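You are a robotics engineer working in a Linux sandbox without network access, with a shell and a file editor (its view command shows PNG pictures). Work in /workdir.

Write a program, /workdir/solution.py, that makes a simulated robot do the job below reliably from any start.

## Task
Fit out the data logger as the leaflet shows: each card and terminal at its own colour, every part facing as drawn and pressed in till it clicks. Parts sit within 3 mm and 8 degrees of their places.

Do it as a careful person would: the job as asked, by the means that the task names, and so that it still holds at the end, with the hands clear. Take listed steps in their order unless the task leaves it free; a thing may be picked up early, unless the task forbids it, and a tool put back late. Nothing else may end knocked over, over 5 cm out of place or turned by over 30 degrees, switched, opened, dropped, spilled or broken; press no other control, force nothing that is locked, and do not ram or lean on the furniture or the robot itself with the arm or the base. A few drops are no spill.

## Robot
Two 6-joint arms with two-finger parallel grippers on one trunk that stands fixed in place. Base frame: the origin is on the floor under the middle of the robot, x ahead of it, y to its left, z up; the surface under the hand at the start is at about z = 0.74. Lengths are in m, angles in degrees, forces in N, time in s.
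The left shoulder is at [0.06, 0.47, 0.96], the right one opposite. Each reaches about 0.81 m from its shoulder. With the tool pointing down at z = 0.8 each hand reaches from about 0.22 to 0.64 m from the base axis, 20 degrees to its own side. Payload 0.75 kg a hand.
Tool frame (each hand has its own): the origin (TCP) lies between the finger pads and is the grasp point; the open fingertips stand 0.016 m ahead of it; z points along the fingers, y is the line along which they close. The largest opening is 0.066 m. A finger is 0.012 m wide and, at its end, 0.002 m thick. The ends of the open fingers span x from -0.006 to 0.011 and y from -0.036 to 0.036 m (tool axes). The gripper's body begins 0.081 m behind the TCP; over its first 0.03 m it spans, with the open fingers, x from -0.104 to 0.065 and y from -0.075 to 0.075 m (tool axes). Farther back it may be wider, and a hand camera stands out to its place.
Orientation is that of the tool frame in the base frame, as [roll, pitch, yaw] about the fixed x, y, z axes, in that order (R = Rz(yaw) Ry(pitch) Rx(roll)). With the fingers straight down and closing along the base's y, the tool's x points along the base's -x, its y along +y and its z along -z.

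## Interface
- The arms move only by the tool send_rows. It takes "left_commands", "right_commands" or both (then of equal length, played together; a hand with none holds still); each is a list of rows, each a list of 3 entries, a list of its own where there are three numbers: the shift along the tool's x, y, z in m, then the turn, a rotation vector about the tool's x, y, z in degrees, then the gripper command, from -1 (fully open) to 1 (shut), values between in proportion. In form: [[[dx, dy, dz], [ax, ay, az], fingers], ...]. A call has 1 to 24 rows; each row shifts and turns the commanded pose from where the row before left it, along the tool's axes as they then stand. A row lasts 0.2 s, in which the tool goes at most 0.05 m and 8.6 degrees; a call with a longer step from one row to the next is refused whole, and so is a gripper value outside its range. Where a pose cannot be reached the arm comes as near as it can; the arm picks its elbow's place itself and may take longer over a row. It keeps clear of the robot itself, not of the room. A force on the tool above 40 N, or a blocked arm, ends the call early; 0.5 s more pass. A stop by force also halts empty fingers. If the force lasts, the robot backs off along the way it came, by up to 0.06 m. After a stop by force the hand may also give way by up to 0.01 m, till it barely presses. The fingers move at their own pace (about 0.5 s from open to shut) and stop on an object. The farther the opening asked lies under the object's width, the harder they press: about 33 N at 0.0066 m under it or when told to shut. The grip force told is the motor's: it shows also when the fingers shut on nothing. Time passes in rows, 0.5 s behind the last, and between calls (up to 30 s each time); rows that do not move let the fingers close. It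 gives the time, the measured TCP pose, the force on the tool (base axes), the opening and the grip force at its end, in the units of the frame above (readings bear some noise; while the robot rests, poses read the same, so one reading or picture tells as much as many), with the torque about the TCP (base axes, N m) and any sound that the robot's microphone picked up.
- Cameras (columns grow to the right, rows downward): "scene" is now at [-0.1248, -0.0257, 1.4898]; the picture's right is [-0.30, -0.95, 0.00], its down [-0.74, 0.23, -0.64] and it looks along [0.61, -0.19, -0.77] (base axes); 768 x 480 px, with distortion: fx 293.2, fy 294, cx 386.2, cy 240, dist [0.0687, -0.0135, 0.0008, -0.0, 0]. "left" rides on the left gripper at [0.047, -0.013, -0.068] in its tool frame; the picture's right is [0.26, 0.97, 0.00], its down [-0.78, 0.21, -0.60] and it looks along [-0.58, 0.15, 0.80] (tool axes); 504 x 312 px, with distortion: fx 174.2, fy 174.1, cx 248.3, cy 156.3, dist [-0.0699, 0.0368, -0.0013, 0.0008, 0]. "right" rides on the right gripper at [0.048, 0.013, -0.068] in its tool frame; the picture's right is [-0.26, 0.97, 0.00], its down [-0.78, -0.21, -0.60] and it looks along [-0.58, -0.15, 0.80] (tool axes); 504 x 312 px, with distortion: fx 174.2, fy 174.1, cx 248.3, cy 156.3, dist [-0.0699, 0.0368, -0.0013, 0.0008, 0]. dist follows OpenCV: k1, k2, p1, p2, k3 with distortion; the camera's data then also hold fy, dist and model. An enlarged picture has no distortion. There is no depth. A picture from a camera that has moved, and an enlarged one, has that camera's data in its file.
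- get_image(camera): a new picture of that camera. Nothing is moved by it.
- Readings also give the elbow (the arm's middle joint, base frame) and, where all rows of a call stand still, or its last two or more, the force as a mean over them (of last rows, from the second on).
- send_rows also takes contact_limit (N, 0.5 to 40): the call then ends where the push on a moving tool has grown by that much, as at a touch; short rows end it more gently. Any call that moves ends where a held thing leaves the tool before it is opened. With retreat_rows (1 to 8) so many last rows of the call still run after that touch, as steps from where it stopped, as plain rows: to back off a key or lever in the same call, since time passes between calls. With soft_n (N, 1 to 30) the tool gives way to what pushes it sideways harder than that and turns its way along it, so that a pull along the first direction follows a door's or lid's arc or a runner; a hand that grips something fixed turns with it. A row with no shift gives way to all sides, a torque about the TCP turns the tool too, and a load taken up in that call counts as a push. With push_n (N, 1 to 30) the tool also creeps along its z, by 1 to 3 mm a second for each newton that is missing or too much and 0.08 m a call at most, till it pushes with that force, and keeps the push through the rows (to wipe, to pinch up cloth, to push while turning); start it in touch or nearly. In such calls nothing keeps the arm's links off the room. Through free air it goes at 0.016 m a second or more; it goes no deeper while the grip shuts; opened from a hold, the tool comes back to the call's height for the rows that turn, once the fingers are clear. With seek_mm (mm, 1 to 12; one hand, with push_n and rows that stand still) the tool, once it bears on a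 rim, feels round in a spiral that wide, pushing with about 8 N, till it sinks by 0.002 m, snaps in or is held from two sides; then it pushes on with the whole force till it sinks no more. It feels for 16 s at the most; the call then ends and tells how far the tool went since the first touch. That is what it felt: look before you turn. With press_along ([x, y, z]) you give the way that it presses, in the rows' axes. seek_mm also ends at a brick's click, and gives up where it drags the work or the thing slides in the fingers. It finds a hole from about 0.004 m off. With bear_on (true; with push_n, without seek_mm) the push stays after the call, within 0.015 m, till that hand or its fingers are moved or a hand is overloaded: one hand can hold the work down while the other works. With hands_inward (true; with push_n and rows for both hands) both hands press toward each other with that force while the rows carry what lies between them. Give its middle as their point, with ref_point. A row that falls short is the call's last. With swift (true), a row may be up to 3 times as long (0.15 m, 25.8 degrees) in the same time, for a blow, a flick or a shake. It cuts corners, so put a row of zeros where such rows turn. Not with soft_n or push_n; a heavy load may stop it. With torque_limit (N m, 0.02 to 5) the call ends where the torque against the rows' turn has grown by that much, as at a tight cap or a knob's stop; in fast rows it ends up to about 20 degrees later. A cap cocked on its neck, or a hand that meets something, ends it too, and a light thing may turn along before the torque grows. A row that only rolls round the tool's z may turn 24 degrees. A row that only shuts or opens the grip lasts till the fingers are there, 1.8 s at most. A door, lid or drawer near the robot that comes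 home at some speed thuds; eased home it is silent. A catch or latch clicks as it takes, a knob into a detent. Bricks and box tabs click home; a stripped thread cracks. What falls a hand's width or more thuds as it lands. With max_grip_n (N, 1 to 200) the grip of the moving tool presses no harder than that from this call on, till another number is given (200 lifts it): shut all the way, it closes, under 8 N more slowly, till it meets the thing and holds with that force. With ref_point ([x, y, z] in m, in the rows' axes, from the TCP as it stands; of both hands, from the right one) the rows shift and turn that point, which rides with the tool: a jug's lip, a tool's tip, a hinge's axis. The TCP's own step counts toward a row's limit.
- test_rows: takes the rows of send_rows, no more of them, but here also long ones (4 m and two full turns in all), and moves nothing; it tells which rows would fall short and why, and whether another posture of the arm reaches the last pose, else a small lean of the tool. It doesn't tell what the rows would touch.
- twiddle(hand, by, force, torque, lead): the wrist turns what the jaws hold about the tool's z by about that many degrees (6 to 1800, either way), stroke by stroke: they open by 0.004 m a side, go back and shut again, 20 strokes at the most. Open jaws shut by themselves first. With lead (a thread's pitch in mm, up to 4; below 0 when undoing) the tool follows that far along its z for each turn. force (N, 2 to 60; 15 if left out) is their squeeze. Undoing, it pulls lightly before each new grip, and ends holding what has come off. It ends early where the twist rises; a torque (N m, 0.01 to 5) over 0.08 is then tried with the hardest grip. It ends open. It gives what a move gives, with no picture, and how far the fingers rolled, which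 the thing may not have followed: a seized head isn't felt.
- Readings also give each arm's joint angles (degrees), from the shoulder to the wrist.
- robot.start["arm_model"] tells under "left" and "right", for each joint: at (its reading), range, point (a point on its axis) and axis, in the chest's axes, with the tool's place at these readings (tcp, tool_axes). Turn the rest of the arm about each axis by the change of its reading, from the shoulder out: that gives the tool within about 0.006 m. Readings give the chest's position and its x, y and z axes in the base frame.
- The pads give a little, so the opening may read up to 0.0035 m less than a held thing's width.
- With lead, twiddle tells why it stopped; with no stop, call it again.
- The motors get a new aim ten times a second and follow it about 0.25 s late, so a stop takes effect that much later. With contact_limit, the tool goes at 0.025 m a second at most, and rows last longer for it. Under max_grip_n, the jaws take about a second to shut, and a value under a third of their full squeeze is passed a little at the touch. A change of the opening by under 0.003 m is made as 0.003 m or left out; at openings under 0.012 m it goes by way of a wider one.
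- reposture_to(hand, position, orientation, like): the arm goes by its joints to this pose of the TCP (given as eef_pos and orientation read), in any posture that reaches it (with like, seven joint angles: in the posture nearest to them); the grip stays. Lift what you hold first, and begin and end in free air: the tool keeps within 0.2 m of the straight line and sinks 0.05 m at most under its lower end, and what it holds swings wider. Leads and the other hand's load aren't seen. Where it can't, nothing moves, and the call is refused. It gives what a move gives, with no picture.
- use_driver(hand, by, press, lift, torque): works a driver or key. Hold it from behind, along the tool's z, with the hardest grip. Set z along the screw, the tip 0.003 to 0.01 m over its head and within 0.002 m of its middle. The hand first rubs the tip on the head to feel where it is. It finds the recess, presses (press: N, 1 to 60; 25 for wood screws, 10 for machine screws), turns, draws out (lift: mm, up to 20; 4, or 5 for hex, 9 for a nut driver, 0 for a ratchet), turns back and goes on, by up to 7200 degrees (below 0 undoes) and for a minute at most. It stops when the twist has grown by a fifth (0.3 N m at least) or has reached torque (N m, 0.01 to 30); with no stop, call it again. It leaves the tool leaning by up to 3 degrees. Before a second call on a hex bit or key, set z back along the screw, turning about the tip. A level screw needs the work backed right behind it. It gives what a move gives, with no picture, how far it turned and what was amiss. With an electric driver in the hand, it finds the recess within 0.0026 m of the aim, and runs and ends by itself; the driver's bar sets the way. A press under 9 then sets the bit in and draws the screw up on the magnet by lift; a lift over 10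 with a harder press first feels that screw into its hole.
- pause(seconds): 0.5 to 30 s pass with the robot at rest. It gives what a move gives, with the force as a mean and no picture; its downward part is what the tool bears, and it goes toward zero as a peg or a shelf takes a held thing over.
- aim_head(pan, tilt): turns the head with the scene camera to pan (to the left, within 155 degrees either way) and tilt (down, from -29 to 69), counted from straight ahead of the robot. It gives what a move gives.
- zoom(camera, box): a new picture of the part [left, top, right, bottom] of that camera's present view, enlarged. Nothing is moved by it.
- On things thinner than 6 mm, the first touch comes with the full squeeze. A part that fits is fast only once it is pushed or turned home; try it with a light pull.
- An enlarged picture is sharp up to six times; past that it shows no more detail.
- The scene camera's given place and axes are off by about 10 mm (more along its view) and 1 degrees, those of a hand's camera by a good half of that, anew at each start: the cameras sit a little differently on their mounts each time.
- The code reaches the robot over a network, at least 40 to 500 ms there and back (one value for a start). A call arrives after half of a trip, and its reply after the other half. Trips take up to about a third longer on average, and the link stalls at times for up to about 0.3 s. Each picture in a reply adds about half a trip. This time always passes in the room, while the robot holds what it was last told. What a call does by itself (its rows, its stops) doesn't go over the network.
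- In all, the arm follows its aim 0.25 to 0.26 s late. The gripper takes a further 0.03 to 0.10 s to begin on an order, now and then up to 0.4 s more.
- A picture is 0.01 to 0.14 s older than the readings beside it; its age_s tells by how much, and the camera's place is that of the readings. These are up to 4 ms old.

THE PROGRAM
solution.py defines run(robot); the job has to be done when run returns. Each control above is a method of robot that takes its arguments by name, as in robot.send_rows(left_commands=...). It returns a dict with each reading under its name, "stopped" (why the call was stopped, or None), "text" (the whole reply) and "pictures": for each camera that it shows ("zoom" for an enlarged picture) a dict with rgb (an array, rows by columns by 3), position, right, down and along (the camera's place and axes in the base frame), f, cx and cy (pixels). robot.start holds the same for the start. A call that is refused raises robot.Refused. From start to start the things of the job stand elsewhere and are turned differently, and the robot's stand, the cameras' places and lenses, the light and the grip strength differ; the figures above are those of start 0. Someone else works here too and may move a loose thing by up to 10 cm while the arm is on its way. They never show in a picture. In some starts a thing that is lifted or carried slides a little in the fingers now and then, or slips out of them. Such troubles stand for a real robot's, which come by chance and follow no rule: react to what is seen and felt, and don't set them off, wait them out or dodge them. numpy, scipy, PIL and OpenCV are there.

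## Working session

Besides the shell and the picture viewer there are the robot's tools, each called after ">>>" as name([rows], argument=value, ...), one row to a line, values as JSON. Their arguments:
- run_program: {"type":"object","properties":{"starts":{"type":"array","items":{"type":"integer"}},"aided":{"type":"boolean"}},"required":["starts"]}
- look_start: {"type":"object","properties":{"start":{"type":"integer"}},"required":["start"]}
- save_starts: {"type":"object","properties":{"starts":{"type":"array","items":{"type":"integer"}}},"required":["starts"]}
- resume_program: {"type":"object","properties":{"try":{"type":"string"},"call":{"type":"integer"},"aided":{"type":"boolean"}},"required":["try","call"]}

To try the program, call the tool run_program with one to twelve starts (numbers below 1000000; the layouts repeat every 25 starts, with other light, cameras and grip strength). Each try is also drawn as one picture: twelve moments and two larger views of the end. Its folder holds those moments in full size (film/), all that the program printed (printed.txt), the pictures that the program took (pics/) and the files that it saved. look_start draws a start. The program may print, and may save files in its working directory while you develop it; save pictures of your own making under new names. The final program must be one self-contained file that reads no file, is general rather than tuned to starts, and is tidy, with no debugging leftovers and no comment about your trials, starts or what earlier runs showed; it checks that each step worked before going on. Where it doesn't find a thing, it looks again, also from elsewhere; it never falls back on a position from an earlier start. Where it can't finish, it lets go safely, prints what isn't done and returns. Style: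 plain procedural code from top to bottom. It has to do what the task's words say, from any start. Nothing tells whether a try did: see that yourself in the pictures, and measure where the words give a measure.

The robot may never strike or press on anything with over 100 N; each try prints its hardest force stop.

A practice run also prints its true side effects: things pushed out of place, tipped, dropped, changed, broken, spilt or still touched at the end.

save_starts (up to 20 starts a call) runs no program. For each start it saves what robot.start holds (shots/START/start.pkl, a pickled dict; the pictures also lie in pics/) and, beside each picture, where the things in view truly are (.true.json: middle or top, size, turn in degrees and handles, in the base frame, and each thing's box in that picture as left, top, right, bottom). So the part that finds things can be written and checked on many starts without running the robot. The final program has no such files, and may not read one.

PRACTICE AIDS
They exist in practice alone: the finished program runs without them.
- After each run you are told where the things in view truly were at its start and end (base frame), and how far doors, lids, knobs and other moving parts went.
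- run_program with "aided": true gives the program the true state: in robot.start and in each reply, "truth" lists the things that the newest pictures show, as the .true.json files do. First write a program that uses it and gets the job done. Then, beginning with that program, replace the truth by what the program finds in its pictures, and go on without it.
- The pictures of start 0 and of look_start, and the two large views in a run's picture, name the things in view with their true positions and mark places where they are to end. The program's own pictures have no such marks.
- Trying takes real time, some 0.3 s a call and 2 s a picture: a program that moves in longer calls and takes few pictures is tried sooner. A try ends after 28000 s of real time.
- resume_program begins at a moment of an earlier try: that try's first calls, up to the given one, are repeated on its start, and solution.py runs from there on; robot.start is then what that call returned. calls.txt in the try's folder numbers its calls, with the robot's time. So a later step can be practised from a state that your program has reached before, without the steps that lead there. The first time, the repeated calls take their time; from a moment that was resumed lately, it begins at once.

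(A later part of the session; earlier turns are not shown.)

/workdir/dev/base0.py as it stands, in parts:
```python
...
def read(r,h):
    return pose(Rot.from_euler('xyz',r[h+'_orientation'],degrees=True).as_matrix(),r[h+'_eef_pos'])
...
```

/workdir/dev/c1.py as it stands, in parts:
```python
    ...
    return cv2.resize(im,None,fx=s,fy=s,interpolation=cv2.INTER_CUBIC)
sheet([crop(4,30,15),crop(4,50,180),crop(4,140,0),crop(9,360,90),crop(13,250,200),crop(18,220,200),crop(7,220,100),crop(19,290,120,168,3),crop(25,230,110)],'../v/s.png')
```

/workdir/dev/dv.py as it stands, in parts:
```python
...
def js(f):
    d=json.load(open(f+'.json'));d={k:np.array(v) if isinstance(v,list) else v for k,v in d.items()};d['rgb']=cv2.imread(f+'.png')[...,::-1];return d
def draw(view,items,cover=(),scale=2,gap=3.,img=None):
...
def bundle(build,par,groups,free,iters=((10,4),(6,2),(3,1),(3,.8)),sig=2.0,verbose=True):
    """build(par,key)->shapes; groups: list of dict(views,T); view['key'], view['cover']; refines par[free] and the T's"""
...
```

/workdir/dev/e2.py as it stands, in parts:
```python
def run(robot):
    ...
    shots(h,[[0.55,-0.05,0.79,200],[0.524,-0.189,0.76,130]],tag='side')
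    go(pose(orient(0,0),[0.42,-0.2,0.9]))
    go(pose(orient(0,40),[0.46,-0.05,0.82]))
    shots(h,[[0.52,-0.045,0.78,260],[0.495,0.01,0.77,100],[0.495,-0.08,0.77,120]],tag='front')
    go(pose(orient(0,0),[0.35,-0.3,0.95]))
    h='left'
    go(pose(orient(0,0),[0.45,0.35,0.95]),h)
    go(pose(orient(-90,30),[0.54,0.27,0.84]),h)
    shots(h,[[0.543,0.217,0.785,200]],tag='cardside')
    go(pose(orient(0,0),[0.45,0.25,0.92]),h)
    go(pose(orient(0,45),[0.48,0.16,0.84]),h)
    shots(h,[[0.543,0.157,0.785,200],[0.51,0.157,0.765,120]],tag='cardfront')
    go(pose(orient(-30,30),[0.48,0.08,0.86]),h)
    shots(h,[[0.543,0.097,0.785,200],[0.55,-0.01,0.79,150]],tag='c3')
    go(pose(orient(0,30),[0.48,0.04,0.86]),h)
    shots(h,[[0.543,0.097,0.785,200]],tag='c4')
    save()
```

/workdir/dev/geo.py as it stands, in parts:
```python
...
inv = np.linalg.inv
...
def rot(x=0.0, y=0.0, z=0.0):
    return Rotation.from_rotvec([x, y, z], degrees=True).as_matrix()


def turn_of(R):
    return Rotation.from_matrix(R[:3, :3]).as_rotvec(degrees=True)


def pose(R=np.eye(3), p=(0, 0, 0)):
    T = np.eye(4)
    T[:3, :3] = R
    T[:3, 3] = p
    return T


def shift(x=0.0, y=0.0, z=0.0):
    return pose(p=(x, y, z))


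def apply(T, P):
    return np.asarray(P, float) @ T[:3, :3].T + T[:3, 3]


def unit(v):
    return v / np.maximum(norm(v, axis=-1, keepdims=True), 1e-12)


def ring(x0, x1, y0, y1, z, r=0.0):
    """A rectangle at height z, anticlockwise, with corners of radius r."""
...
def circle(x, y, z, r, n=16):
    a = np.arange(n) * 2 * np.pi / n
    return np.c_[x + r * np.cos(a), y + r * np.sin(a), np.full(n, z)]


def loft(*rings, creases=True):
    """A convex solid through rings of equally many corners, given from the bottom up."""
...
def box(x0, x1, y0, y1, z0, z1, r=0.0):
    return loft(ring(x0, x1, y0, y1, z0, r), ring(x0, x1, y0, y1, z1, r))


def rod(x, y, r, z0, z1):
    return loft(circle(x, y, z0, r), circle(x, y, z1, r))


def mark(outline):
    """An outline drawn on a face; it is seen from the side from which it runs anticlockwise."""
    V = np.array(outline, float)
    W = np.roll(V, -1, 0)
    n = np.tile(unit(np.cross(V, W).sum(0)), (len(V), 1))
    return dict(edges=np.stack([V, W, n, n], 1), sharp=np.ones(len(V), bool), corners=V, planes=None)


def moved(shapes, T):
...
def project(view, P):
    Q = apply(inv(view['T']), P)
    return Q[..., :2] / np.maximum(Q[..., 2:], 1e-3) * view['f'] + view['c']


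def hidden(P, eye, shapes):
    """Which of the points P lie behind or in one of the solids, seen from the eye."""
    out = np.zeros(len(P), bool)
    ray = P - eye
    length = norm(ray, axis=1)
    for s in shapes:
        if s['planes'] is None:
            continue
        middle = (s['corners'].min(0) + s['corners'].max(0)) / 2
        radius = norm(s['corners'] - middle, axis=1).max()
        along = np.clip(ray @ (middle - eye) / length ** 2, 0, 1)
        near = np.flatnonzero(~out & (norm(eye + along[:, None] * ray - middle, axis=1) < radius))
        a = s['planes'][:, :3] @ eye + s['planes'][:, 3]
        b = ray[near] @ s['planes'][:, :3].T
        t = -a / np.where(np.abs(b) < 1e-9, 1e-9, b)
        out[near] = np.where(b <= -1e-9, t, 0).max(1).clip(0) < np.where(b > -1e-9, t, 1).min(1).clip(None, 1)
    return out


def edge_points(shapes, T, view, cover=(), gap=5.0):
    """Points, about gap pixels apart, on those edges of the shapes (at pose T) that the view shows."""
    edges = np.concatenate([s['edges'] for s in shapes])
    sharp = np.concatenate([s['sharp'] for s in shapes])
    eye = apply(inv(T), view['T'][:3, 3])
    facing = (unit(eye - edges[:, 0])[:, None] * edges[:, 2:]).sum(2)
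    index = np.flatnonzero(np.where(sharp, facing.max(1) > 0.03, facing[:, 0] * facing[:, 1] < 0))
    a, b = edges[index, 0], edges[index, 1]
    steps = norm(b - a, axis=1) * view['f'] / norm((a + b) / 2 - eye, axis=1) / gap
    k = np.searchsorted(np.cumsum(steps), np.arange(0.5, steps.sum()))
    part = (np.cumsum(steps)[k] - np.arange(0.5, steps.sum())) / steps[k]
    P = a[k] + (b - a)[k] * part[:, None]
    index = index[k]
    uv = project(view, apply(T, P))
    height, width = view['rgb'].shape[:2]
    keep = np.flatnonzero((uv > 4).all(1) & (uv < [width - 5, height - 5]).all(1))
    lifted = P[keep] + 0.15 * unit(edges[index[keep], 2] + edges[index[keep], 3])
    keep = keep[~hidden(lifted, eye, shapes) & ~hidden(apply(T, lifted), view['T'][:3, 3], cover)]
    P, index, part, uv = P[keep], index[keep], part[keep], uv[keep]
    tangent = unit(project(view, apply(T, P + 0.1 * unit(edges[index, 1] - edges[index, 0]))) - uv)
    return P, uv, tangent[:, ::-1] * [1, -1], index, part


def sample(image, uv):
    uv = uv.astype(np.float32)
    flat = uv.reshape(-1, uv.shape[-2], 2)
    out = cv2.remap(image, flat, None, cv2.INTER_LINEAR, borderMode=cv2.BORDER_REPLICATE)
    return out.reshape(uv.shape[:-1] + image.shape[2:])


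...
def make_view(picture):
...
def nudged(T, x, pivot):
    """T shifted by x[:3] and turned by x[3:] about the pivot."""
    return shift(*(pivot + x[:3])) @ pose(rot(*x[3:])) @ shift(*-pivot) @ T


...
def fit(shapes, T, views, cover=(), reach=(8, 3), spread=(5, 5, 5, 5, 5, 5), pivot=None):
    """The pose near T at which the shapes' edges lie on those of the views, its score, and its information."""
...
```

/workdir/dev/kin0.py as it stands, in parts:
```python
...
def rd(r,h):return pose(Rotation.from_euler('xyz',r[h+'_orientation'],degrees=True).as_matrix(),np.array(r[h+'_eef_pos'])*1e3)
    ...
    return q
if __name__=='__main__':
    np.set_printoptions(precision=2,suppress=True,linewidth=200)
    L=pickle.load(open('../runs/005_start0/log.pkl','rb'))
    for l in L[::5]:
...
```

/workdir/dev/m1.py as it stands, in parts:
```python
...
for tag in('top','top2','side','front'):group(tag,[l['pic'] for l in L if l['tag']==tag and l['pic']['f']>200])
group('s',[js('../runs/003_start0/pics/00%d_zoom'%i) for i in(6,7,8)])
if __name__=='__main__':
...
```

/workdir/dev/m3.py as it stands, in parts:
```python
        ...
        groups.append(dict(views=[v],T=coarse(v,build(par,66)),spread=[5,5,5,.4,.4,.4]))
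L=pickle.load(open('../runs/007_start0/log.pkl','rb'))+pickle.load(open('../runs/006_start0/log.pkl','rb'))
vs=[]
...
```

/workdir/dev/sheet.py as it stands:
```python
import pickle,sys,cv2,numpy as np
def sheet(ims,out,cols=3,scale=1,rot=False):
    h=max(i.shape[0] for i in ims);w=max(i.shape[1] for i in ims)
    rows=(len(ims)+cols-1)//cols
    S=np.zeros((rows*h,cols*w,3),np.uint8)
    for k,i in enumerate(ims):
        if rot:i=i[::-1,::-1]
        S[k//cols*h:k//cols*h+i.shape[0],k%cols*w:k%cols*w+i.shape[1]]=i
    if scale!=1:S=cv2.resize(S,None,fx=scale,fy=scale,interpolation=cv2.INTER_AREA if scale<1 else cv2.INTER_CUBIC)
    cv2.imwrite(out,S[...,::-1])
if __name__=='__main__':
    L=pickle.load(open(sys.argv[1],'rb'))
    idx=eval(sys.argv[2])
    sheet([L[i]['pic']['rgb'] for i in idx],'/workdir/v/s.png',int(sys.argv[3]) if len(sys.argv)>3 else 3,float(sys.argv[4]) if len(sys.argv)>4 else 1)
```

View /workdir/v/s.png

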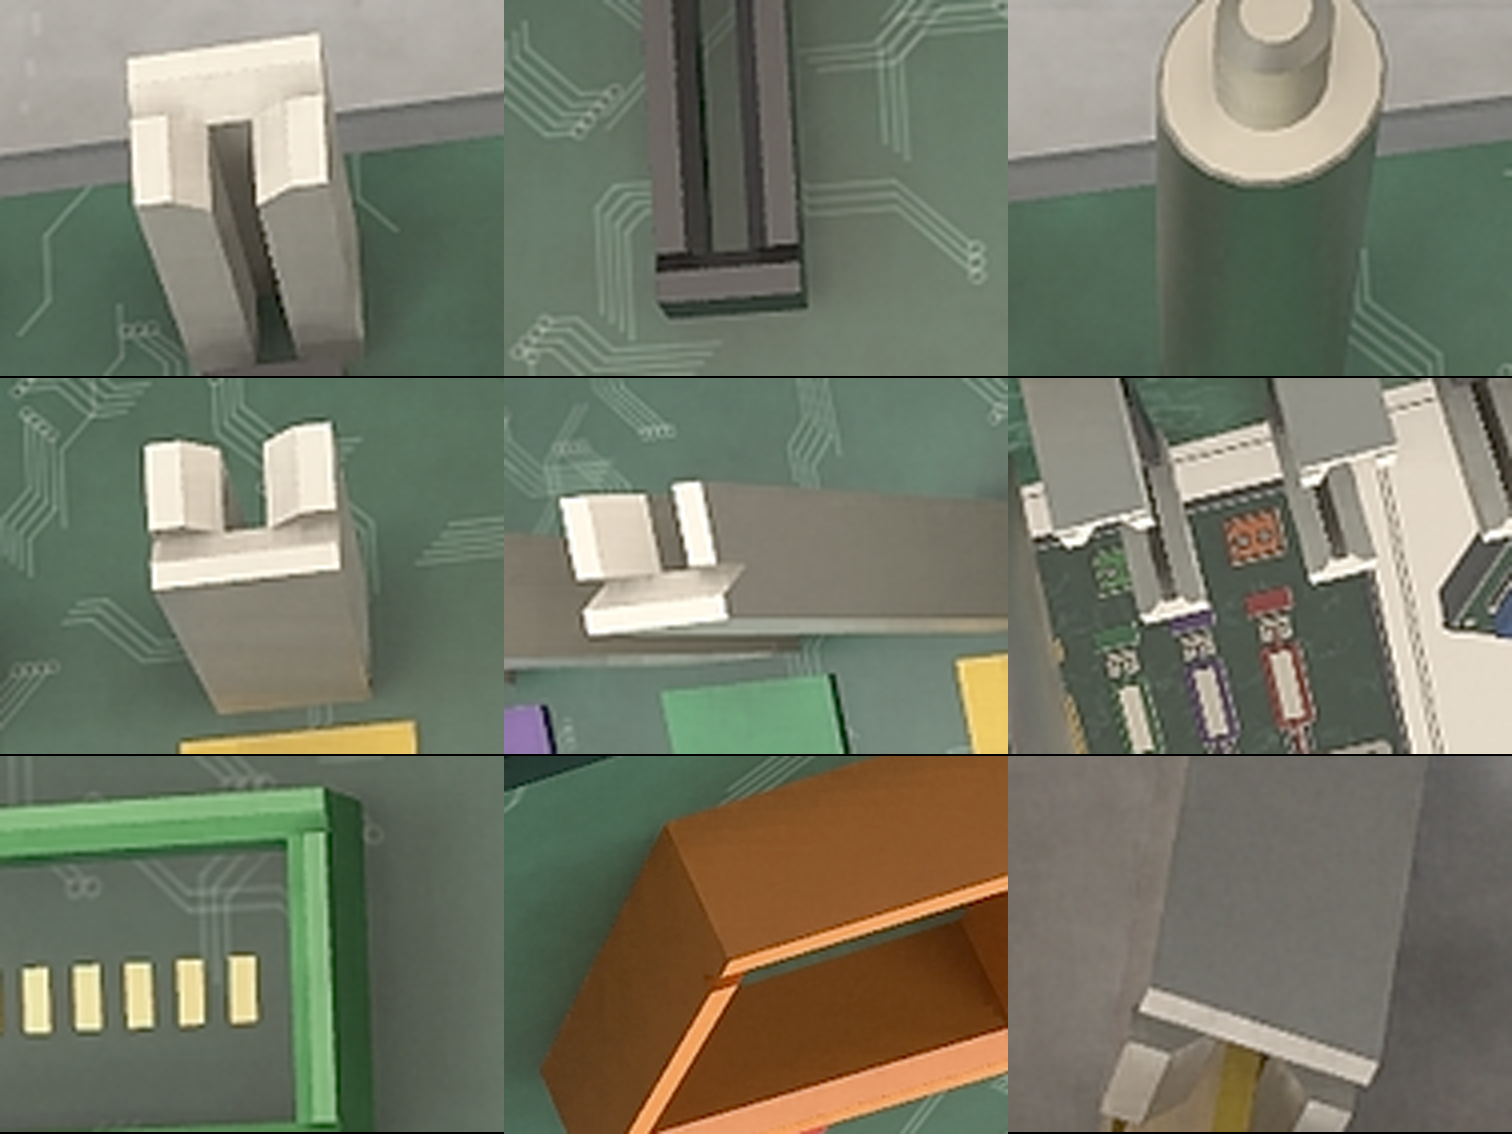

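```bash
cd /workdir/dev; cat >> geo.py <<'EOF'


def wall(x0, x1, y0, y1, z0, z1, cut, depth):
    """A box whose top is cut back by cut (at x0, x1, y0, y1) over the given depth."""
    top = np.array([x0, x1, y0, y1]) + np.array(cut) * [1, -1, 1, -1]
    return loft(ring(x0, x1, y0, y1, z0), ring(x0, x1, y0, y1, z1 - depth), ring(*top, z1))


def pocket(x, y, hx, hy, thick, z0, z1, lead, depth, cheek=None):
    """Walls with a lead-in round an opening of half sizes hx, hy; with cheek, the long sides are only stubs."""
    walls = [wall(-hx - thick, -hx, -hy - thick, hy + thick, z0, z1, (0, lead, 0, 0), depth)]
    if cheek is None:
        walls.append(wall(-hx, hx, hy, hy + thick, z0, z1, (0, 0, lead, 0), depth))
    else:
        walls += [wall(a, a + cheek, hy, hy + thick, z0, z1, (0, 0, lead, 0), depth) for a in (-hx, hx - cheek)]
    return moved(walls + moved(walls, pose(rot(z=180))), shift(x, y))


def finger_hulls(width, margin=1.0):
    m, w = margin, width / 2
    one = loft(ring(-27 - m, 32 + m, w + 5 - m, w + 25 + m, -52), ring(-21 - m, 31 + m, w + 4 - m, w + 24 + m, -35),
               ring(-2.3 - m, 7.5 + m, w - m, w + 1.8 + m, 16 + m))
    other = loft(ring(-27 - m, 32 + m, -w - 25 - m, -w - 5 + m, -52), ring(-21 - m, 31 + m, -w - 24 - m, -w - 4 + m, -35),
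                 ring(-2.3 - m, 7.5 + m, -w - 1.8 - m, -w + m, 16 + m))
    return [one, other]
EOF
cat > m4.py <<'EOF'
from dv import *
from kin0 import rd
L=pickle.load(open('../runs/005_start0/log.pkl','rb'));L6=pickle.load(open('../runs/006_start0/log.pkl','rb'));G0=pickle.load(open('g0.pkl','rb'))
MOUNT={'right':shift(1.67-2.56,8.56,-9.26),'left':shift(-1.26-2.56,5.67,10.53)}
par=dict(zb=20.7,px=64.,py=96.,pr=3.,zc=19.,cr=6.,pitch=28.,y0=62.,lx0=-29.,lx1=-21.,lw=8.,lz=21.5,gx=21.5,ghx=35.4,ghy=1.3,gt=4.,gz=51.,gl=2.3,gd=4.,gc=5.,cx=32.,chx_=15.5,chy_=1.3,ct=2.8,cz=29.,cl=1.,cd=2.,
 ox=46.,oy0=86.,oy1=-46.,orad=5.,oz=80.,pin=2.5,pz=88.,sx=-49.5,sd=6.3,st=2.2,sl=1.2,sdp=2.,sz=28.5,s2=61.5,s3=17.,s4=-35.,w2=7.9,w3=11.4,w4=15.4,rx=28.,ry=-76.5,rd_=15.3,rw=10.3,rt=2.2,rz=27.,scx=59.,scy=91.,scr=2.5,chx=-41.6,chy=-76.7,chs=5.,chz=22.,
 jx0=-128.,jx1=112.,jy=300.,jr=10.,fx=72.,fy=104.,fz=5.,ft=3.,ky=142.,kx=0.,khx=35.5,khy=1.4,kt=3.5,kz=22.,kl=2.,kd=3.,kc=5.,
 b0=8.,b1=64.,bt=0.8,bx=35.,tx0=-4.5,tx1=25.5,kx0=-29.,kx1=3.,kz0=54.,kz1=74.,kr=2.,ke=1.5,lbx=12.5,lby=4.,kw=7.)
def card(p):
    globals().update(p)
    blk=loft(*[ring(kx0+e,kx1-e,-kw+e,kw-e,z,kr-e+0.01) for z,e in((kz0,ke*.9),(kz0+ke*.3,ke*.3),(kz0+ke,0),(kz1-ke,0),(kz1-ke*.3,ke*.3),(kz1,ke*.9))])
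    return [box(-bx,bx,-bt,bt,b0,b1),box(tx0,tx1,-bt,bt,0,b0),blk,mark(ring((kx0+kx1)/2-lbx,(kx0+kx1)/2+lbx,-lby,lby,kz1))]
def build(p,key=None):
    globals().update(p)
    sh=[box(-68,68,-100,100,0,zc,cr),box(-px,px,-py,py,zc,zb,pr)]
    for k in range(4):
        y=y0-pitch*k
        sh+=[box(lx0,lx1,y-lw,y+lw,zb,lz)]+pocket(gx,y,ghx,ghy,gt,zb,gz,gl,gd,gc)+pocket(cx,y,chx_,chy_,ct,zb,cz,cl,cd)
        sh+=pocket(kx,ky+40*k,khx,khy,kt,0,kz,kl,kd,kc)+moved(card(p),shift(0,ky+40*k,0))
    for y in(oy0,oy1):sh+=[rod(ox,y,orad,zb,oz),rod(ox,y,pin,oz,pz)]
    for y,w in((s2,w2),(s3,w3),(s4,w4)):sh+=pocket(sx,y,sd,w,st,zb,sz,sl,sdp)
    sh+=pocket(rx,ry,rd_,rw,rt,zb,rz,sl,sdp)+[box(chx-chs,chx+chs,chy-chs,chy+chs,zb,chz)]
    sh+=[mark(circle(a*scx,b*scy,zb,scr)) for a in(-1,1) for b in(-1,1)]
    sh+=[box(jx0,jx1,-jy,jy,-8,0,jr),box(-fx,-fx+ft,-fy,fy,0,fz),box(fx-ft,fx,-fy,fy,0,fz),box(-fx+ft,fx-ft,-fy,-fy+ft,0,fz),box(-fx+ft,fx-ft,fy-ft,fy,0,fz)]
    return sh
groups=[]
W=shift(-543,45,-748)
def group(tag,ls,g=None):
    vs=[]
    for l in ls:
        v=make_view(l['pic']);T0=v['T'].copy();g=G0.get(tag,G0['top']) if g is None else g
        v['T']=W@pose(rot(*g[3:])@v['T'][:3,:3],v['T'][:3,3]+g[:3])
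        if 'cam' in l:
            h=l['cam'];v['cover']=moved(finger_hulls(66),v['T']@inv(T0)@rd(l['r'],h)@MOUNT[h])
        vs.append(v)
    groups.append(dict(views=vs,T=np.eye(4),tag=tag,spread=[5,5,5,2,2,2]))
def coarse(g,sh):
    v=g['views'][0];best=(0,)
    P,uv,n,_,_=edge_points(sh,g['T'],v,v.get('cover',()),4)
    gx_=cv2.Sobel(v['tone'],cv2.CV_32F,1,0)/4;gy_=cv2.Sobel(v['tone'],cv2.CV_32F,0,1)/4
    J=np.dstack([(gx_**2).sum(2),(gx_*gy_).sum(2),(gy_**2).sum(2)]);J/=(J[...,0]+J[...,2]+(3*v['grain'])**2)[...,None];J=cv2.GaussianBlur(J,(0,0),1.2)
    K=np.c_[n[:,0]**2-.5,2*n[:,0]*n[:,1],n[:,1]**2-.5]
    C=v['T'][:3,3];out=[]
    for a in np.arange(-8,8.1,.6):
      for b in np.arange(-8,8.1,.6):
        for c in(-4,-2,0,2,4):
            T=nudged(g['T'],np.r_[0,0,0,v['T'][:3,:3]@[a,b,c]],C)
            out.append(((sample(J,project(v,apply(T,P[::2])))*K[::2]).sum(1).mean(),T))
    out.sort(key=lambda o:-o[0])
    rs=[fit(sh,T,[v],v.get('cover',()),(5,3,2),(10,10,10,3,3,3)) for _,T in out[:6]]
    g['T'],sc,_=max(rs,key=lambda r:r[1]);print(g['tag'],round(sc,2),end='; ')
if __name__=='__main__':
    for tag in('top','top2','side','front','radio'):group(tag,[l for l in L if l['tag']==tag])
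    for tag in('cardside','cardfront','c3','c4'):group(tag,[l for l in L if l['tag']==tag],np.zeros(6))
    for g in groups[4:]:coarse(g,build(par))
    for g in groups:g['views']=g['views'][1:]
    group('s',[dict(pic=js('../runs/003_start0/pics/00%d_zoom'%i)) for i in(6,7,8)])
    pickle.dump(groups,open('groups.pkl','wb'))
    bundle(build,par,groups,[],iters=((8,3),(4,1.5)))
    bundle(build,par,groups,[k for k in par if k not in('jy','bx','kz1','kw','kx')],iters=((8,3),(6,2),(4,1.5),(3,1),(3,.8)),sig=1)
    pickle.dump((par,groups),open('m4.pkl','wb'))
    ims=[draw(groups[g]['views'][k],[(build(par),groups[g]['T'])],groups[g]['views'][k].get('cover',()),scale=1.5,gap=2) for g,k in((0,3),(1,3),(3,0),(5,0),(6,0),(7,0))]
    sheet(ims,'../v/s.png',2)
EOF
time python3 m4.py
```

```text
radio 0.41; cardside 0.37; cardfront 0.43; c3 0.39; c4 0.44; 
scores [0.59 0.55 0.56 0.5  0.45 0.47 0.53 0.53 0.58 0.66]
zb=21.79 px=64.68 py=96.35 pr=3.83 zc=20.05 cr=5.08 pitch=27.98 y0=61.94 lx0=-28.69 lx1=-20.71 lw=8.00 lz=23.19 gx=20.33 ghx=35.18 ghy=1.35 gt=3.95 gz=52.42 gl=2.13 gd=2.06 gc=4.73 cx=30.26 chx_=16.66 chy_=2.42 ct=1.90 cz=29.22 cl=1.07? cd=-0.04 ox=44.35 oy0=86.01 oy1=-46.16 orad=4.93 oz=82.79 pin=2.52 pz=89.08 sx=-49.65 sd=7.39 st=1.01 sl=1.02 sdp=-0.05 sz=29.65 s2=61.93 s3=17.88 s4=-34.01 w2=8.92 w3=12.65 w4=16.36 rx=28.25 ry=-76.01 rd_=16.40 rw=11.38 rt=1.01 rz=27.52 scx=59.68 scy=91.15 scr=2.37 chx=-41.66 chy=-75.73 chs=5.10 chz=23.50 jx0=-127.31 jx1=111.64 jr=10.07? fx=72.21 fy=104.44 fz=4.68 ft=3.05 ky=142.06 khx=35.19 khy=1.35 kt=3.92 kz=22.74 kl=2.03 kd=2.13 kc=4.79 b0=6.00 b1=60.72 bt=0.82 tx0=-4.44 tx1=25.06 kx0=-27.52 kx1=4.08 kz0=57.22 kr=2.06 ke=0.65 lbx=13.01 lby=4.05
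scores [0.59 0.67 0.6  0.7  0.66 0.42 0.51 0.6  0.57 0.65]
real	0m18.181s
user	0m23.343s
sys	0m0.451s
```

View /workdir/v/s.png

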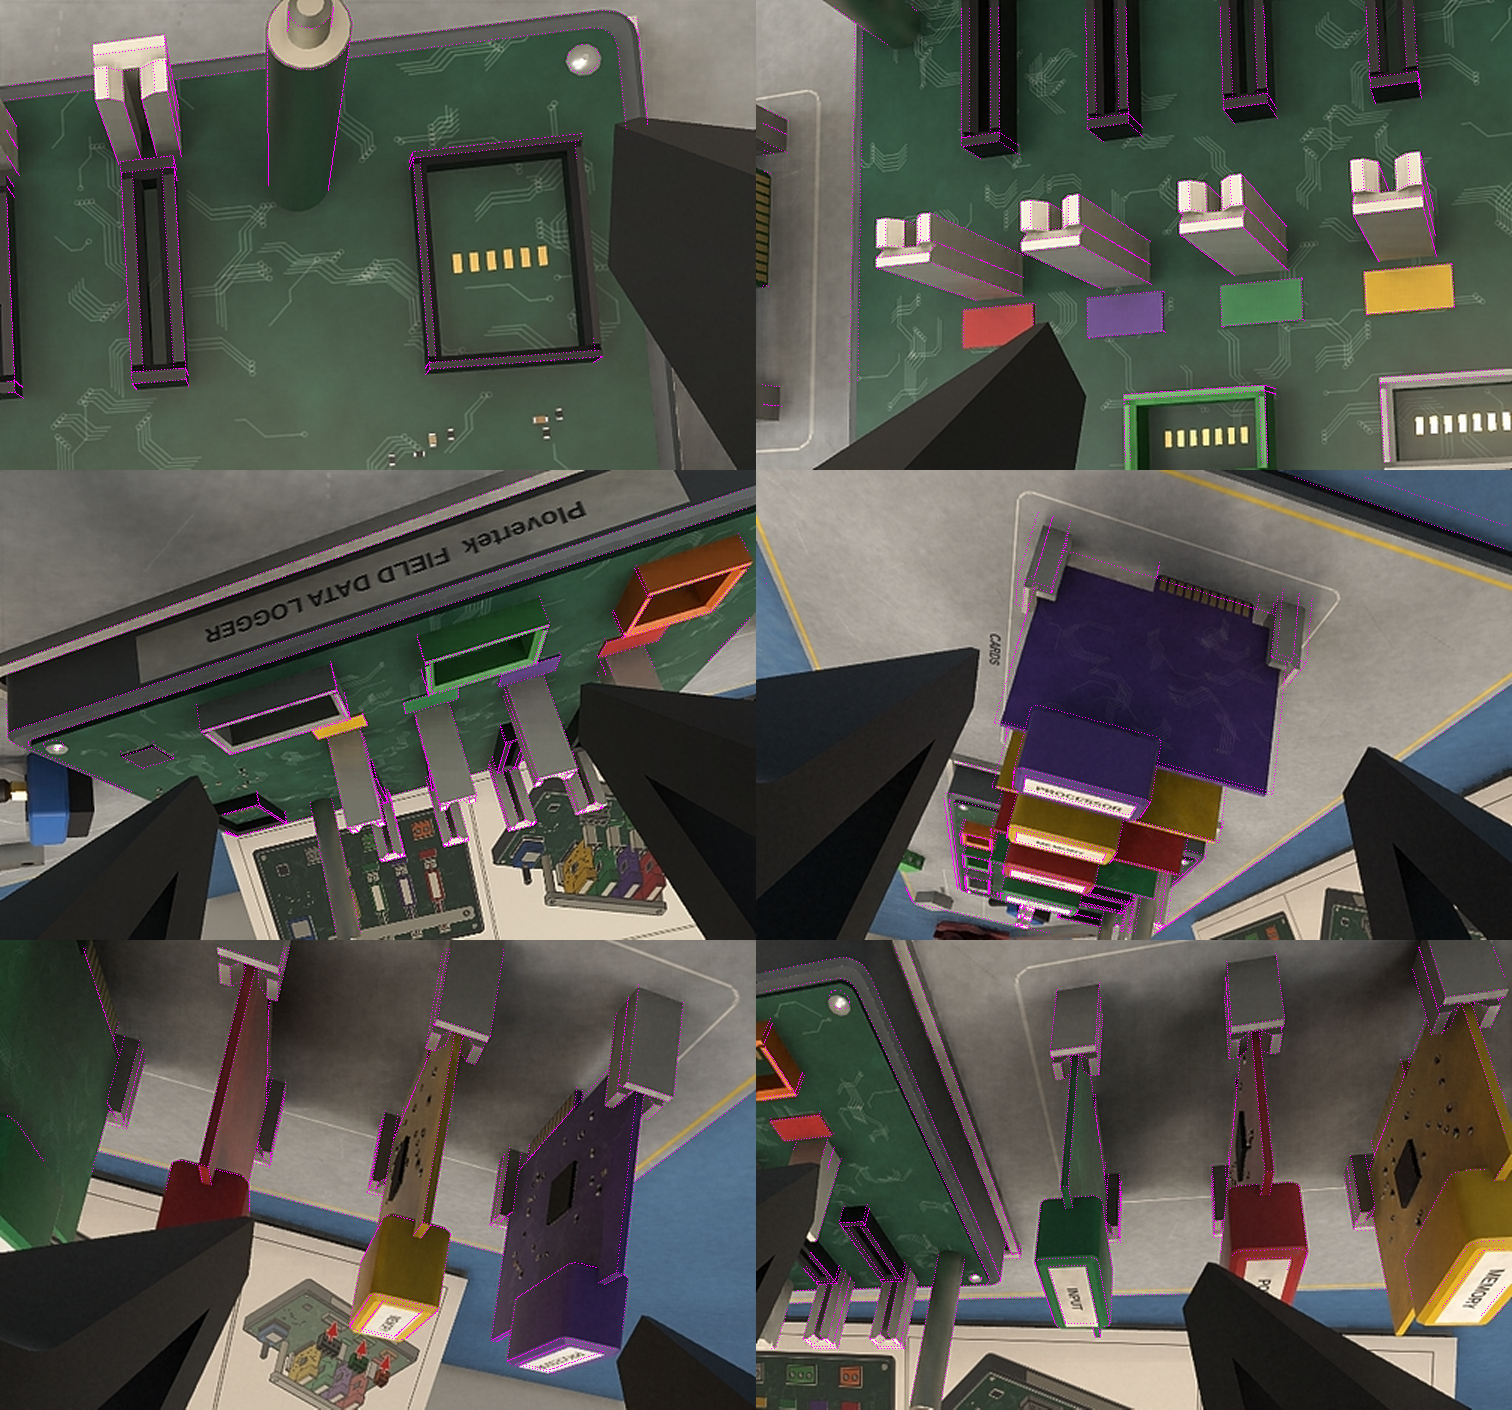

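```bash
cd /workdir/dev; python3 - <<'EOF'
s=open('geo.py').read()
s=s.replace("lifted = P[keep] + 0.15 * unit(edges[index[keep], 2] + edges[index[keep], 3])","lifted = P[keep] + 0.3 * unit(eye - P[keep])")
s=s.replace("a = s['planes'][:, :3] @ eye + s['planes'][:, 3]","a = s['planes'][:, :3] @ eye + s['planes'][:, 3] + 0.01")
open('geo.py','w').write(s)
s=open('m4.py').read()
s=s.replace("moved(card(p),shift(0,ky+40*k,0))","moved(card(p),shift(p['dx%d'%k],ky+40*k+p['dy%d'%k],0)@pose(rot(p['ro%d'%k],p['pi%d'%k],0)))")
s=s.replace("def card(p):","""par.update(zb=21.6,px=64.7,py=96.5,pr=4,zc=20,cr=5,lx0=-29,lx1=-21,lz=22.8,gx=20,ghx=35.3,ghy=1.3,gt=4,gz=52,gl=2.2,gd=3.5,gc=4.7,cx=30,chx_=15.4,chy_=1.2,ct=3,cz=28.6,cl=1.2,cd=2,ox=44,oz=82.6,pz=89,
 sx=-50,sd=6.4,st=2,sl=1,sdp=1.7,sz=29.6,s2=62,s3=18,s4=-34,w2=7.9,w3=11.65,w4=15.4,rx=28,ry=-76,rd_=15.4,rw=10.4,rt=2,rz=27.6,scx=59.5,scy=91,chx=-42,chy=-76,chz=23.3,khx=35.3,khy=1.3,kt=4,kz=22.3,kl=2.2,kd=3.5,kc=4.7,
 b0=7,b1=62,tx0=-5,tx1=25,kx0=-28,kx1=4,kz0=58,lbx=13,ke=1.5,fz=4.5,fy=104.3,fx=72.3)
for k in range(4):par.update({n+str(k):0. for n in('dx','dy','ro','pi')})
def card(p):""")
s=s.replace("if k not in('jy','bx','kz1','kw','kx')]","if k not in('jy','kz1','sx','y0','pitch','s2','s3','s4','zb','kx','ky','ry','rx','dx0')]")
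s=s.replace("iters=((8,3),(6,2),(4,1.5),(3,1),(3,.8)),sig=1)","iters=((4,1.3),(3,1),(3,1),(3,.8),(3,.8)),sig=.5)")
s=s.replace("    for g in groups[4:]:coarse(g,build(par))\n","    for g in groups[4:]:coarse(g,build(par))\n    g=groups[5];g['T']=max((fit(build(par),nudged(g['T'],np.random.randn(6)*[2,2,2,1,1,1],np.array([0,262,40.])),g['views'][1:],g['views'][1]['cover'],(10,5,3),pivot=np.array([0,262,40.])) for i in range(15)),key=lambda r:r[1])[0]\n")
s=s.replace("((0,3),(1,3),(3,0),(5,0),(6,0),(7,0))","((5,0),(7,0))")
open('m4.py','w').write(s)
EOF
python3 m4.py
```

```text
radio 0.51; cardside 0.42; cardfront 0.48; c3 0.4; c4 0.49; 
scores [0.69 0.69 0.65 0.57 0.64 0.62 0.59 0.52 0.63 0.7 ]
px=65.22 py=96.41 pr=5.87 zc=19.43 cr=5.14 lx0=-28.88 lx1=-20.97 lw=7.97 lz=22.58 gx=20.10 ghx=35.22 ghy=1.35 gt=3.93 gz=51.81 gl=2.13 gd=2.04 gc=4.75 cx=30.09 chx_=15.53 chy_=1.29 ct=3.00 cz=28.61 cl=1.13 cd=1.24 ox=44.09 oy0=86.02 oy1=-46.10 orad=4.96 oz=82.28 pin=2.51 pz=88.48 sd=6.37 st=2.02 sl=0.99 sdp=1.12 sz=29.22 w2=7.90 w3=11.64 w4=15.37 rd_=15.40 rw=10.39 rt=1.97 rz=26.90 scx=59.02 scy=91.07 scr=2.39 chx=-41.93 chy=-76.07 chs=5.02 chz=22.97 jx0=-127.97 jx1=111.11 jr=10.46? fx=72.56 fy=104.44 fz=4.23 ft=2.94 khx=35.26 khy=1.35 kt=3.90 kz=22.06 kl=2.02 kd=2.31 kc=4.78 b0=5.39 b1=60.07 bt=0.82 bx=35.02 tx0=-4.60 tx1=25.03 kx0=-28.65 kx1=4.76 kz0=56.22 kr=3.98 ke=2.31 lbx=13.53 lby=4.09 kw=7.50 dy0=0.06 ro0=0.06 pi0=-0.07 dx1=-0.03 dy1=0.06 ro1=0.07 pi1=-0.03 dx2=0.13 dy2=0.11 ro2=0.12 pi2=-0.12 dx3=-0.05 dy3=0.15 ro3=0.08 pi3=0.07
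scores [0.61 0.65 0.57 0.63 0.67 0.58 0.54 0.57 0.59 0.63]
```

View /workdir/v/s.png

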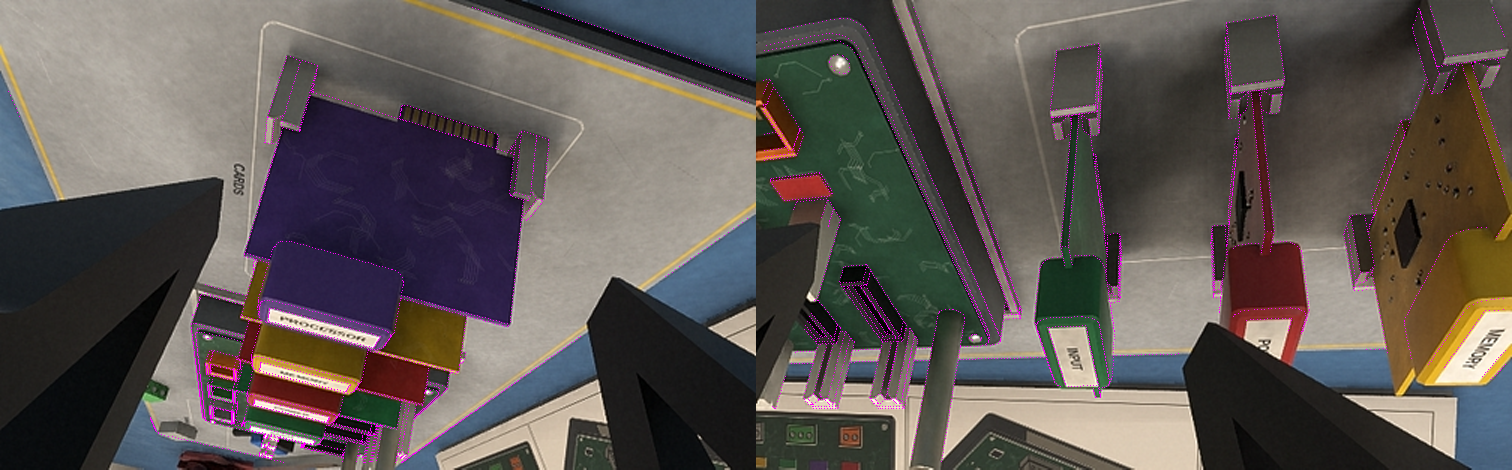

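```bash
cd /workdir/dev; cat >> geo.py <<'EOF'


def pebble(x0, x1, y0, y1, z0, z1, r):
    """A box with all its edges rounded."""
    steps = [(r - r * np.sin(a), r - r * np.cos(a)) for a in np.radians([15, 45, 75])]
    levels = [(z0 + dz, e) for e, dz in steps] + [(z1 - dz, e) for e, dz in steps[::-1]]
    return loft(*[ring(x0 + e, x1 - e, y0 + e, y1 - e, z, r - e) for z, e in levels])
EOF
sed -i 's/for a in np.radians(\[15, 45, 75\])\]/for a in np.radians([10, 37, 63, 90])]/' geo.py
cat > m5.py <<'EOF'
from dv import *
from kin0 import rd
import m4
L=m4.L;L6=m4.L6
_,G=pickle.load(open('m4.pkl','rb'))
par=dict(b0=7.5,b1=60.,tx0=-5.,tx1=25.,kx0=-28.,kx1=4.,kz0=56.,kz1=74.,kw=7.,kr=2.,lbx=13.,lby=4.,lz=74.1,bx=35.)
def card(p,key=None):
    globals().update(p)
    one=[box(-bx,bx,-.8,.8,b0,b1),box(tx0,tx1,-.8,.8,0,b0),pebble(kx0,kx1,-kw,kw,kz0,kz1,kr),mark(ring(-12-lbx,-12+lbx,-lby,lby,lz))]
    return sum((moved(one,shift(0,142+40*k,0))+pocket(0,142+40*k,35.25,1.3,4,0,22,2,2,4.75) for k in range(4)),[])
bundle(card,par,G[5:9],list(par),iters=((6,2),(4,1.3),(3,1),(3,.8)),sig=.5)
par=dict(h=23.,sz=19.,sx=-4.,ch=1.,cd=1.,wr=2.6,wx=1.,pitch=7.5)
def term(p,n):
    globals().update(p);w=3.75*n
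    return [loft(ring(-6+ch,6-ch,-w+ch,w-ch,0),ring(-6,6,-w,w,cd),ring(-6,6,-w,w,sz)),box(sx,6,-w,w,sz,h)]+[mark(circle(wx,pitch*(k-(n-1)/2),h,wr)) for k in range(n)]
def view(l,key=None):
    v=make_view(l['pic']);v['cover']=moved(finger_hulls(66),rd(l['r'],l['cam'])@m4.MOUNT[l['cam']]);v['key']=key;return v
def search(sh,T0,v,pivot,n=400):
    P,uv,nn,_,_=edge_points(sh,T0,v,(),4);out=[]
    gx_=cv2.Sobel(v['tone'],cv2.CV_32F,1,0)/4;gy_=cv2.Sobel(v['tone'],cv2.CV_32F,0,1)/4
    J=np.dstack([(gx_**2).sum(2),(gx_*gy_).sum(2),(gy_**2).sum(2)]);J/=(J[...,0]+J[...,2]+(3*v['grain'])**2)[...,None];J=cv2.GaussianBlur(J,(0,0),3)
    K=np.c_[nn[:,0]**2-.5,2*nn[:,0]*nn[:,1],nn[:,1]**2-.5]
    D=np.random.uniform(-25,25,(20000,3));sc=(sample(J,project(v,apply(T0,P[::3])[None]+D[:,None]))*K[::3]).sum(2).mean(1)
    rs=[fit(sh,shift(*D[i])@T0,[v],v['cover'],(12,6,3),(10,10,10,5,5,5)) for i in np.argsort(-sc)[:8]]
    return max(rs,key=lambda r:r[1])[0]
def lying(c,yaw,mid):
    # truth: its own x (width) at yaw; try four ways up
    return [pose(rot(z=yaw)@rot(x=s*90)@rot(z=90*t),c)@shift(*-np.array(mid)) for s in(1,-1) for t in(1,-1)]
groups=[]
for i,n,c,yaw in((1,4,(443,-279,754),50),(3,4,(443,-279,754),50),(5,4,(443,-279,754),50),(7,3,(428,-148,754),142),(9,2,(266,-130,746),-87)):
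    v=view(L6[i],n);sh=term(par,n)
    Ts=[search(sh,T,v,np.array(c,float)) for T in lying(c,yaw,(0,0,11.5)) if T[2,0]>0]
    rs=[fit(sh,T,[v],v['cover'],(3,)) for T in Ts];print([round(r[1],2) for r in rs],[turn_of(T).round() for T in Ts])
    groups.append(dict(views=[v],T=max(rs,key=lambda r:r[1])[0]))
bundle(term,par,groups,list(par),iters=((6,2),(4,1.3),(3,1),(3,.8)),sig=.5)
ims=[draw(g['views'][0],[(term(par,g['views'][0]['key']),g['T'])],scale=1,gap=2) for g in groups]
par=dict(px=15.,py=10.,pz=8.,bz1=20.,br=2.,sx0=-14.,sx1=4.,sy=9.,sz=21.5,ax=11.,nr=3.2,nz=25.,ar=3.8,az=49.)
def radio(p,key=None):
    globals().update(p)
    return [box(-px,px,-py,py,0,pz),pebble(-18,18,-12,12,pz,bz1,br),box(sx0,sx1,-sy,sy,bz1,sz),rod(ax,0,nr,bz1,nz),loft(circle(ax,0,nz,ar-1),circle(ax,0,nz+1.5,ar),circle(ax,0,az-1.5,ar),circle(ax,0,az,ar-1))]
groups=[]
for l in(L[11],L6[11],):
    v=view(l);sh=radio(par)
    Ts=[search(sh,T,v,0) for T in lying((524,-189,760),52+0,(0,0,24.5))+[pose(rot(z=52+a)@rot(x=s*90),(524,-189,760))@shift(0,0,-24.5) for s in(1,-1) for a in(0,90,180,270)] if abs(T[2,1])>.9]
    rs=[fit(sh,T,[v],v['cover'],(3,)) for T in Ts];print([round(r[1],2) for r in rs])
    groups.append(dict(views=[v],T=max(rs,key=lambda r:r[1])[0]))
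bundle(radio,par,groups,list(par),iters=((12,4),(6,2),(4,1.3),(3,1),(3,.8)),sig=1)
ims+=[draw(g['views'][0],[(radio(par),g['T'])],scale=1,gap=2) for g in groups]
par=dict(r=3.,hr=2.7,hy=66.)
def bar(p,key=None):
    globals().update(p)
    return [box(-7,7,-73,73,0,10,r)]+[mark(circle(0,s*hy,10,hr)) for s in(1,-1)]
vs=[view(L6[i]) for i in(14,13)]
groups=[dict(views=vs,T=search(bar(par),pose(rot(z=-121+90),(563,-310,748)),vs[0],0))]
bundle(bar,par,groups,list(par),iters=((12,4),(6,2),(4,1.3),(3,1),(3,.8)),sig=1)
ims+=[draw(v,[(bar(par),groups[0]['T'])],scale=1,gap=2) for v in vs]
sheet(ims,'../v/s.png',3)
EOF
python3 m5.py
```

```text
b0=5.41 b1=60.07 tx0=-4.75 tx1=25.09 kx0=-28.17 kx1=4.31 kz0=55.95 kz1=74.21 kw=7.07 kr=2.30 lbx=13.63 lby=4.11 lz=74.18 bx=35.07
scores [0.65 0.56 0.57 0.58]
[np.float64(0.41), np.float64(0.44)] [array([107., -31., 104.]), array([-30., -85., -27.])]
[np.float64(0.33), np.float64(0.36)] [array([106., -33., 106.]), array([-29., -87., -29.])]
[np.float64(0.28), np.float64(0.33)] [array([112., -36.,  96.]), array([-34., -87., -27.])]
[np.float64(0.47), np.float64(0.4)] [array([-92., -49., -95.]), array([ 44., -84.,  43.])]
[np.float64(0.51), np.float64(0.54)] [array([  3., -92.,   6.]), array([-122.,   -8., -129.])]
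h=23.21 sz=19.02 sx=-3.55 ch=0.80 cd=0.73 wr=2.57 wx=0.01 pitch=7.36
scores [0.43 0.39 0.37 0.52 0.54]
[np.float64(0.36), np.float64(0.39), np.float64(0.33), np.float64(0.47), np.float64(0.3), np.float64(0.57), np.float64(0.3), np.float64(0.47)]
[np.float64(0.29), np.float64(0.37), np.float64(0.2), np.float64(0.36), np.float64(0.21), np.float64(0.54), np.float64(0.32), np.float64(0.36)]
px=15.00 py=10.03 pz=7.25 bz1=19.45 br=2.00 sx0=-13.91 sx1=4.02 sy=8.93 sz=20.39 ax=11.01 nr=2.90 nz=24.20 ar=3.91 az=48.22
scores [0.81 0.76]
r=-0.44 hr=2.97 hy=65.23
scores [0.2]
```

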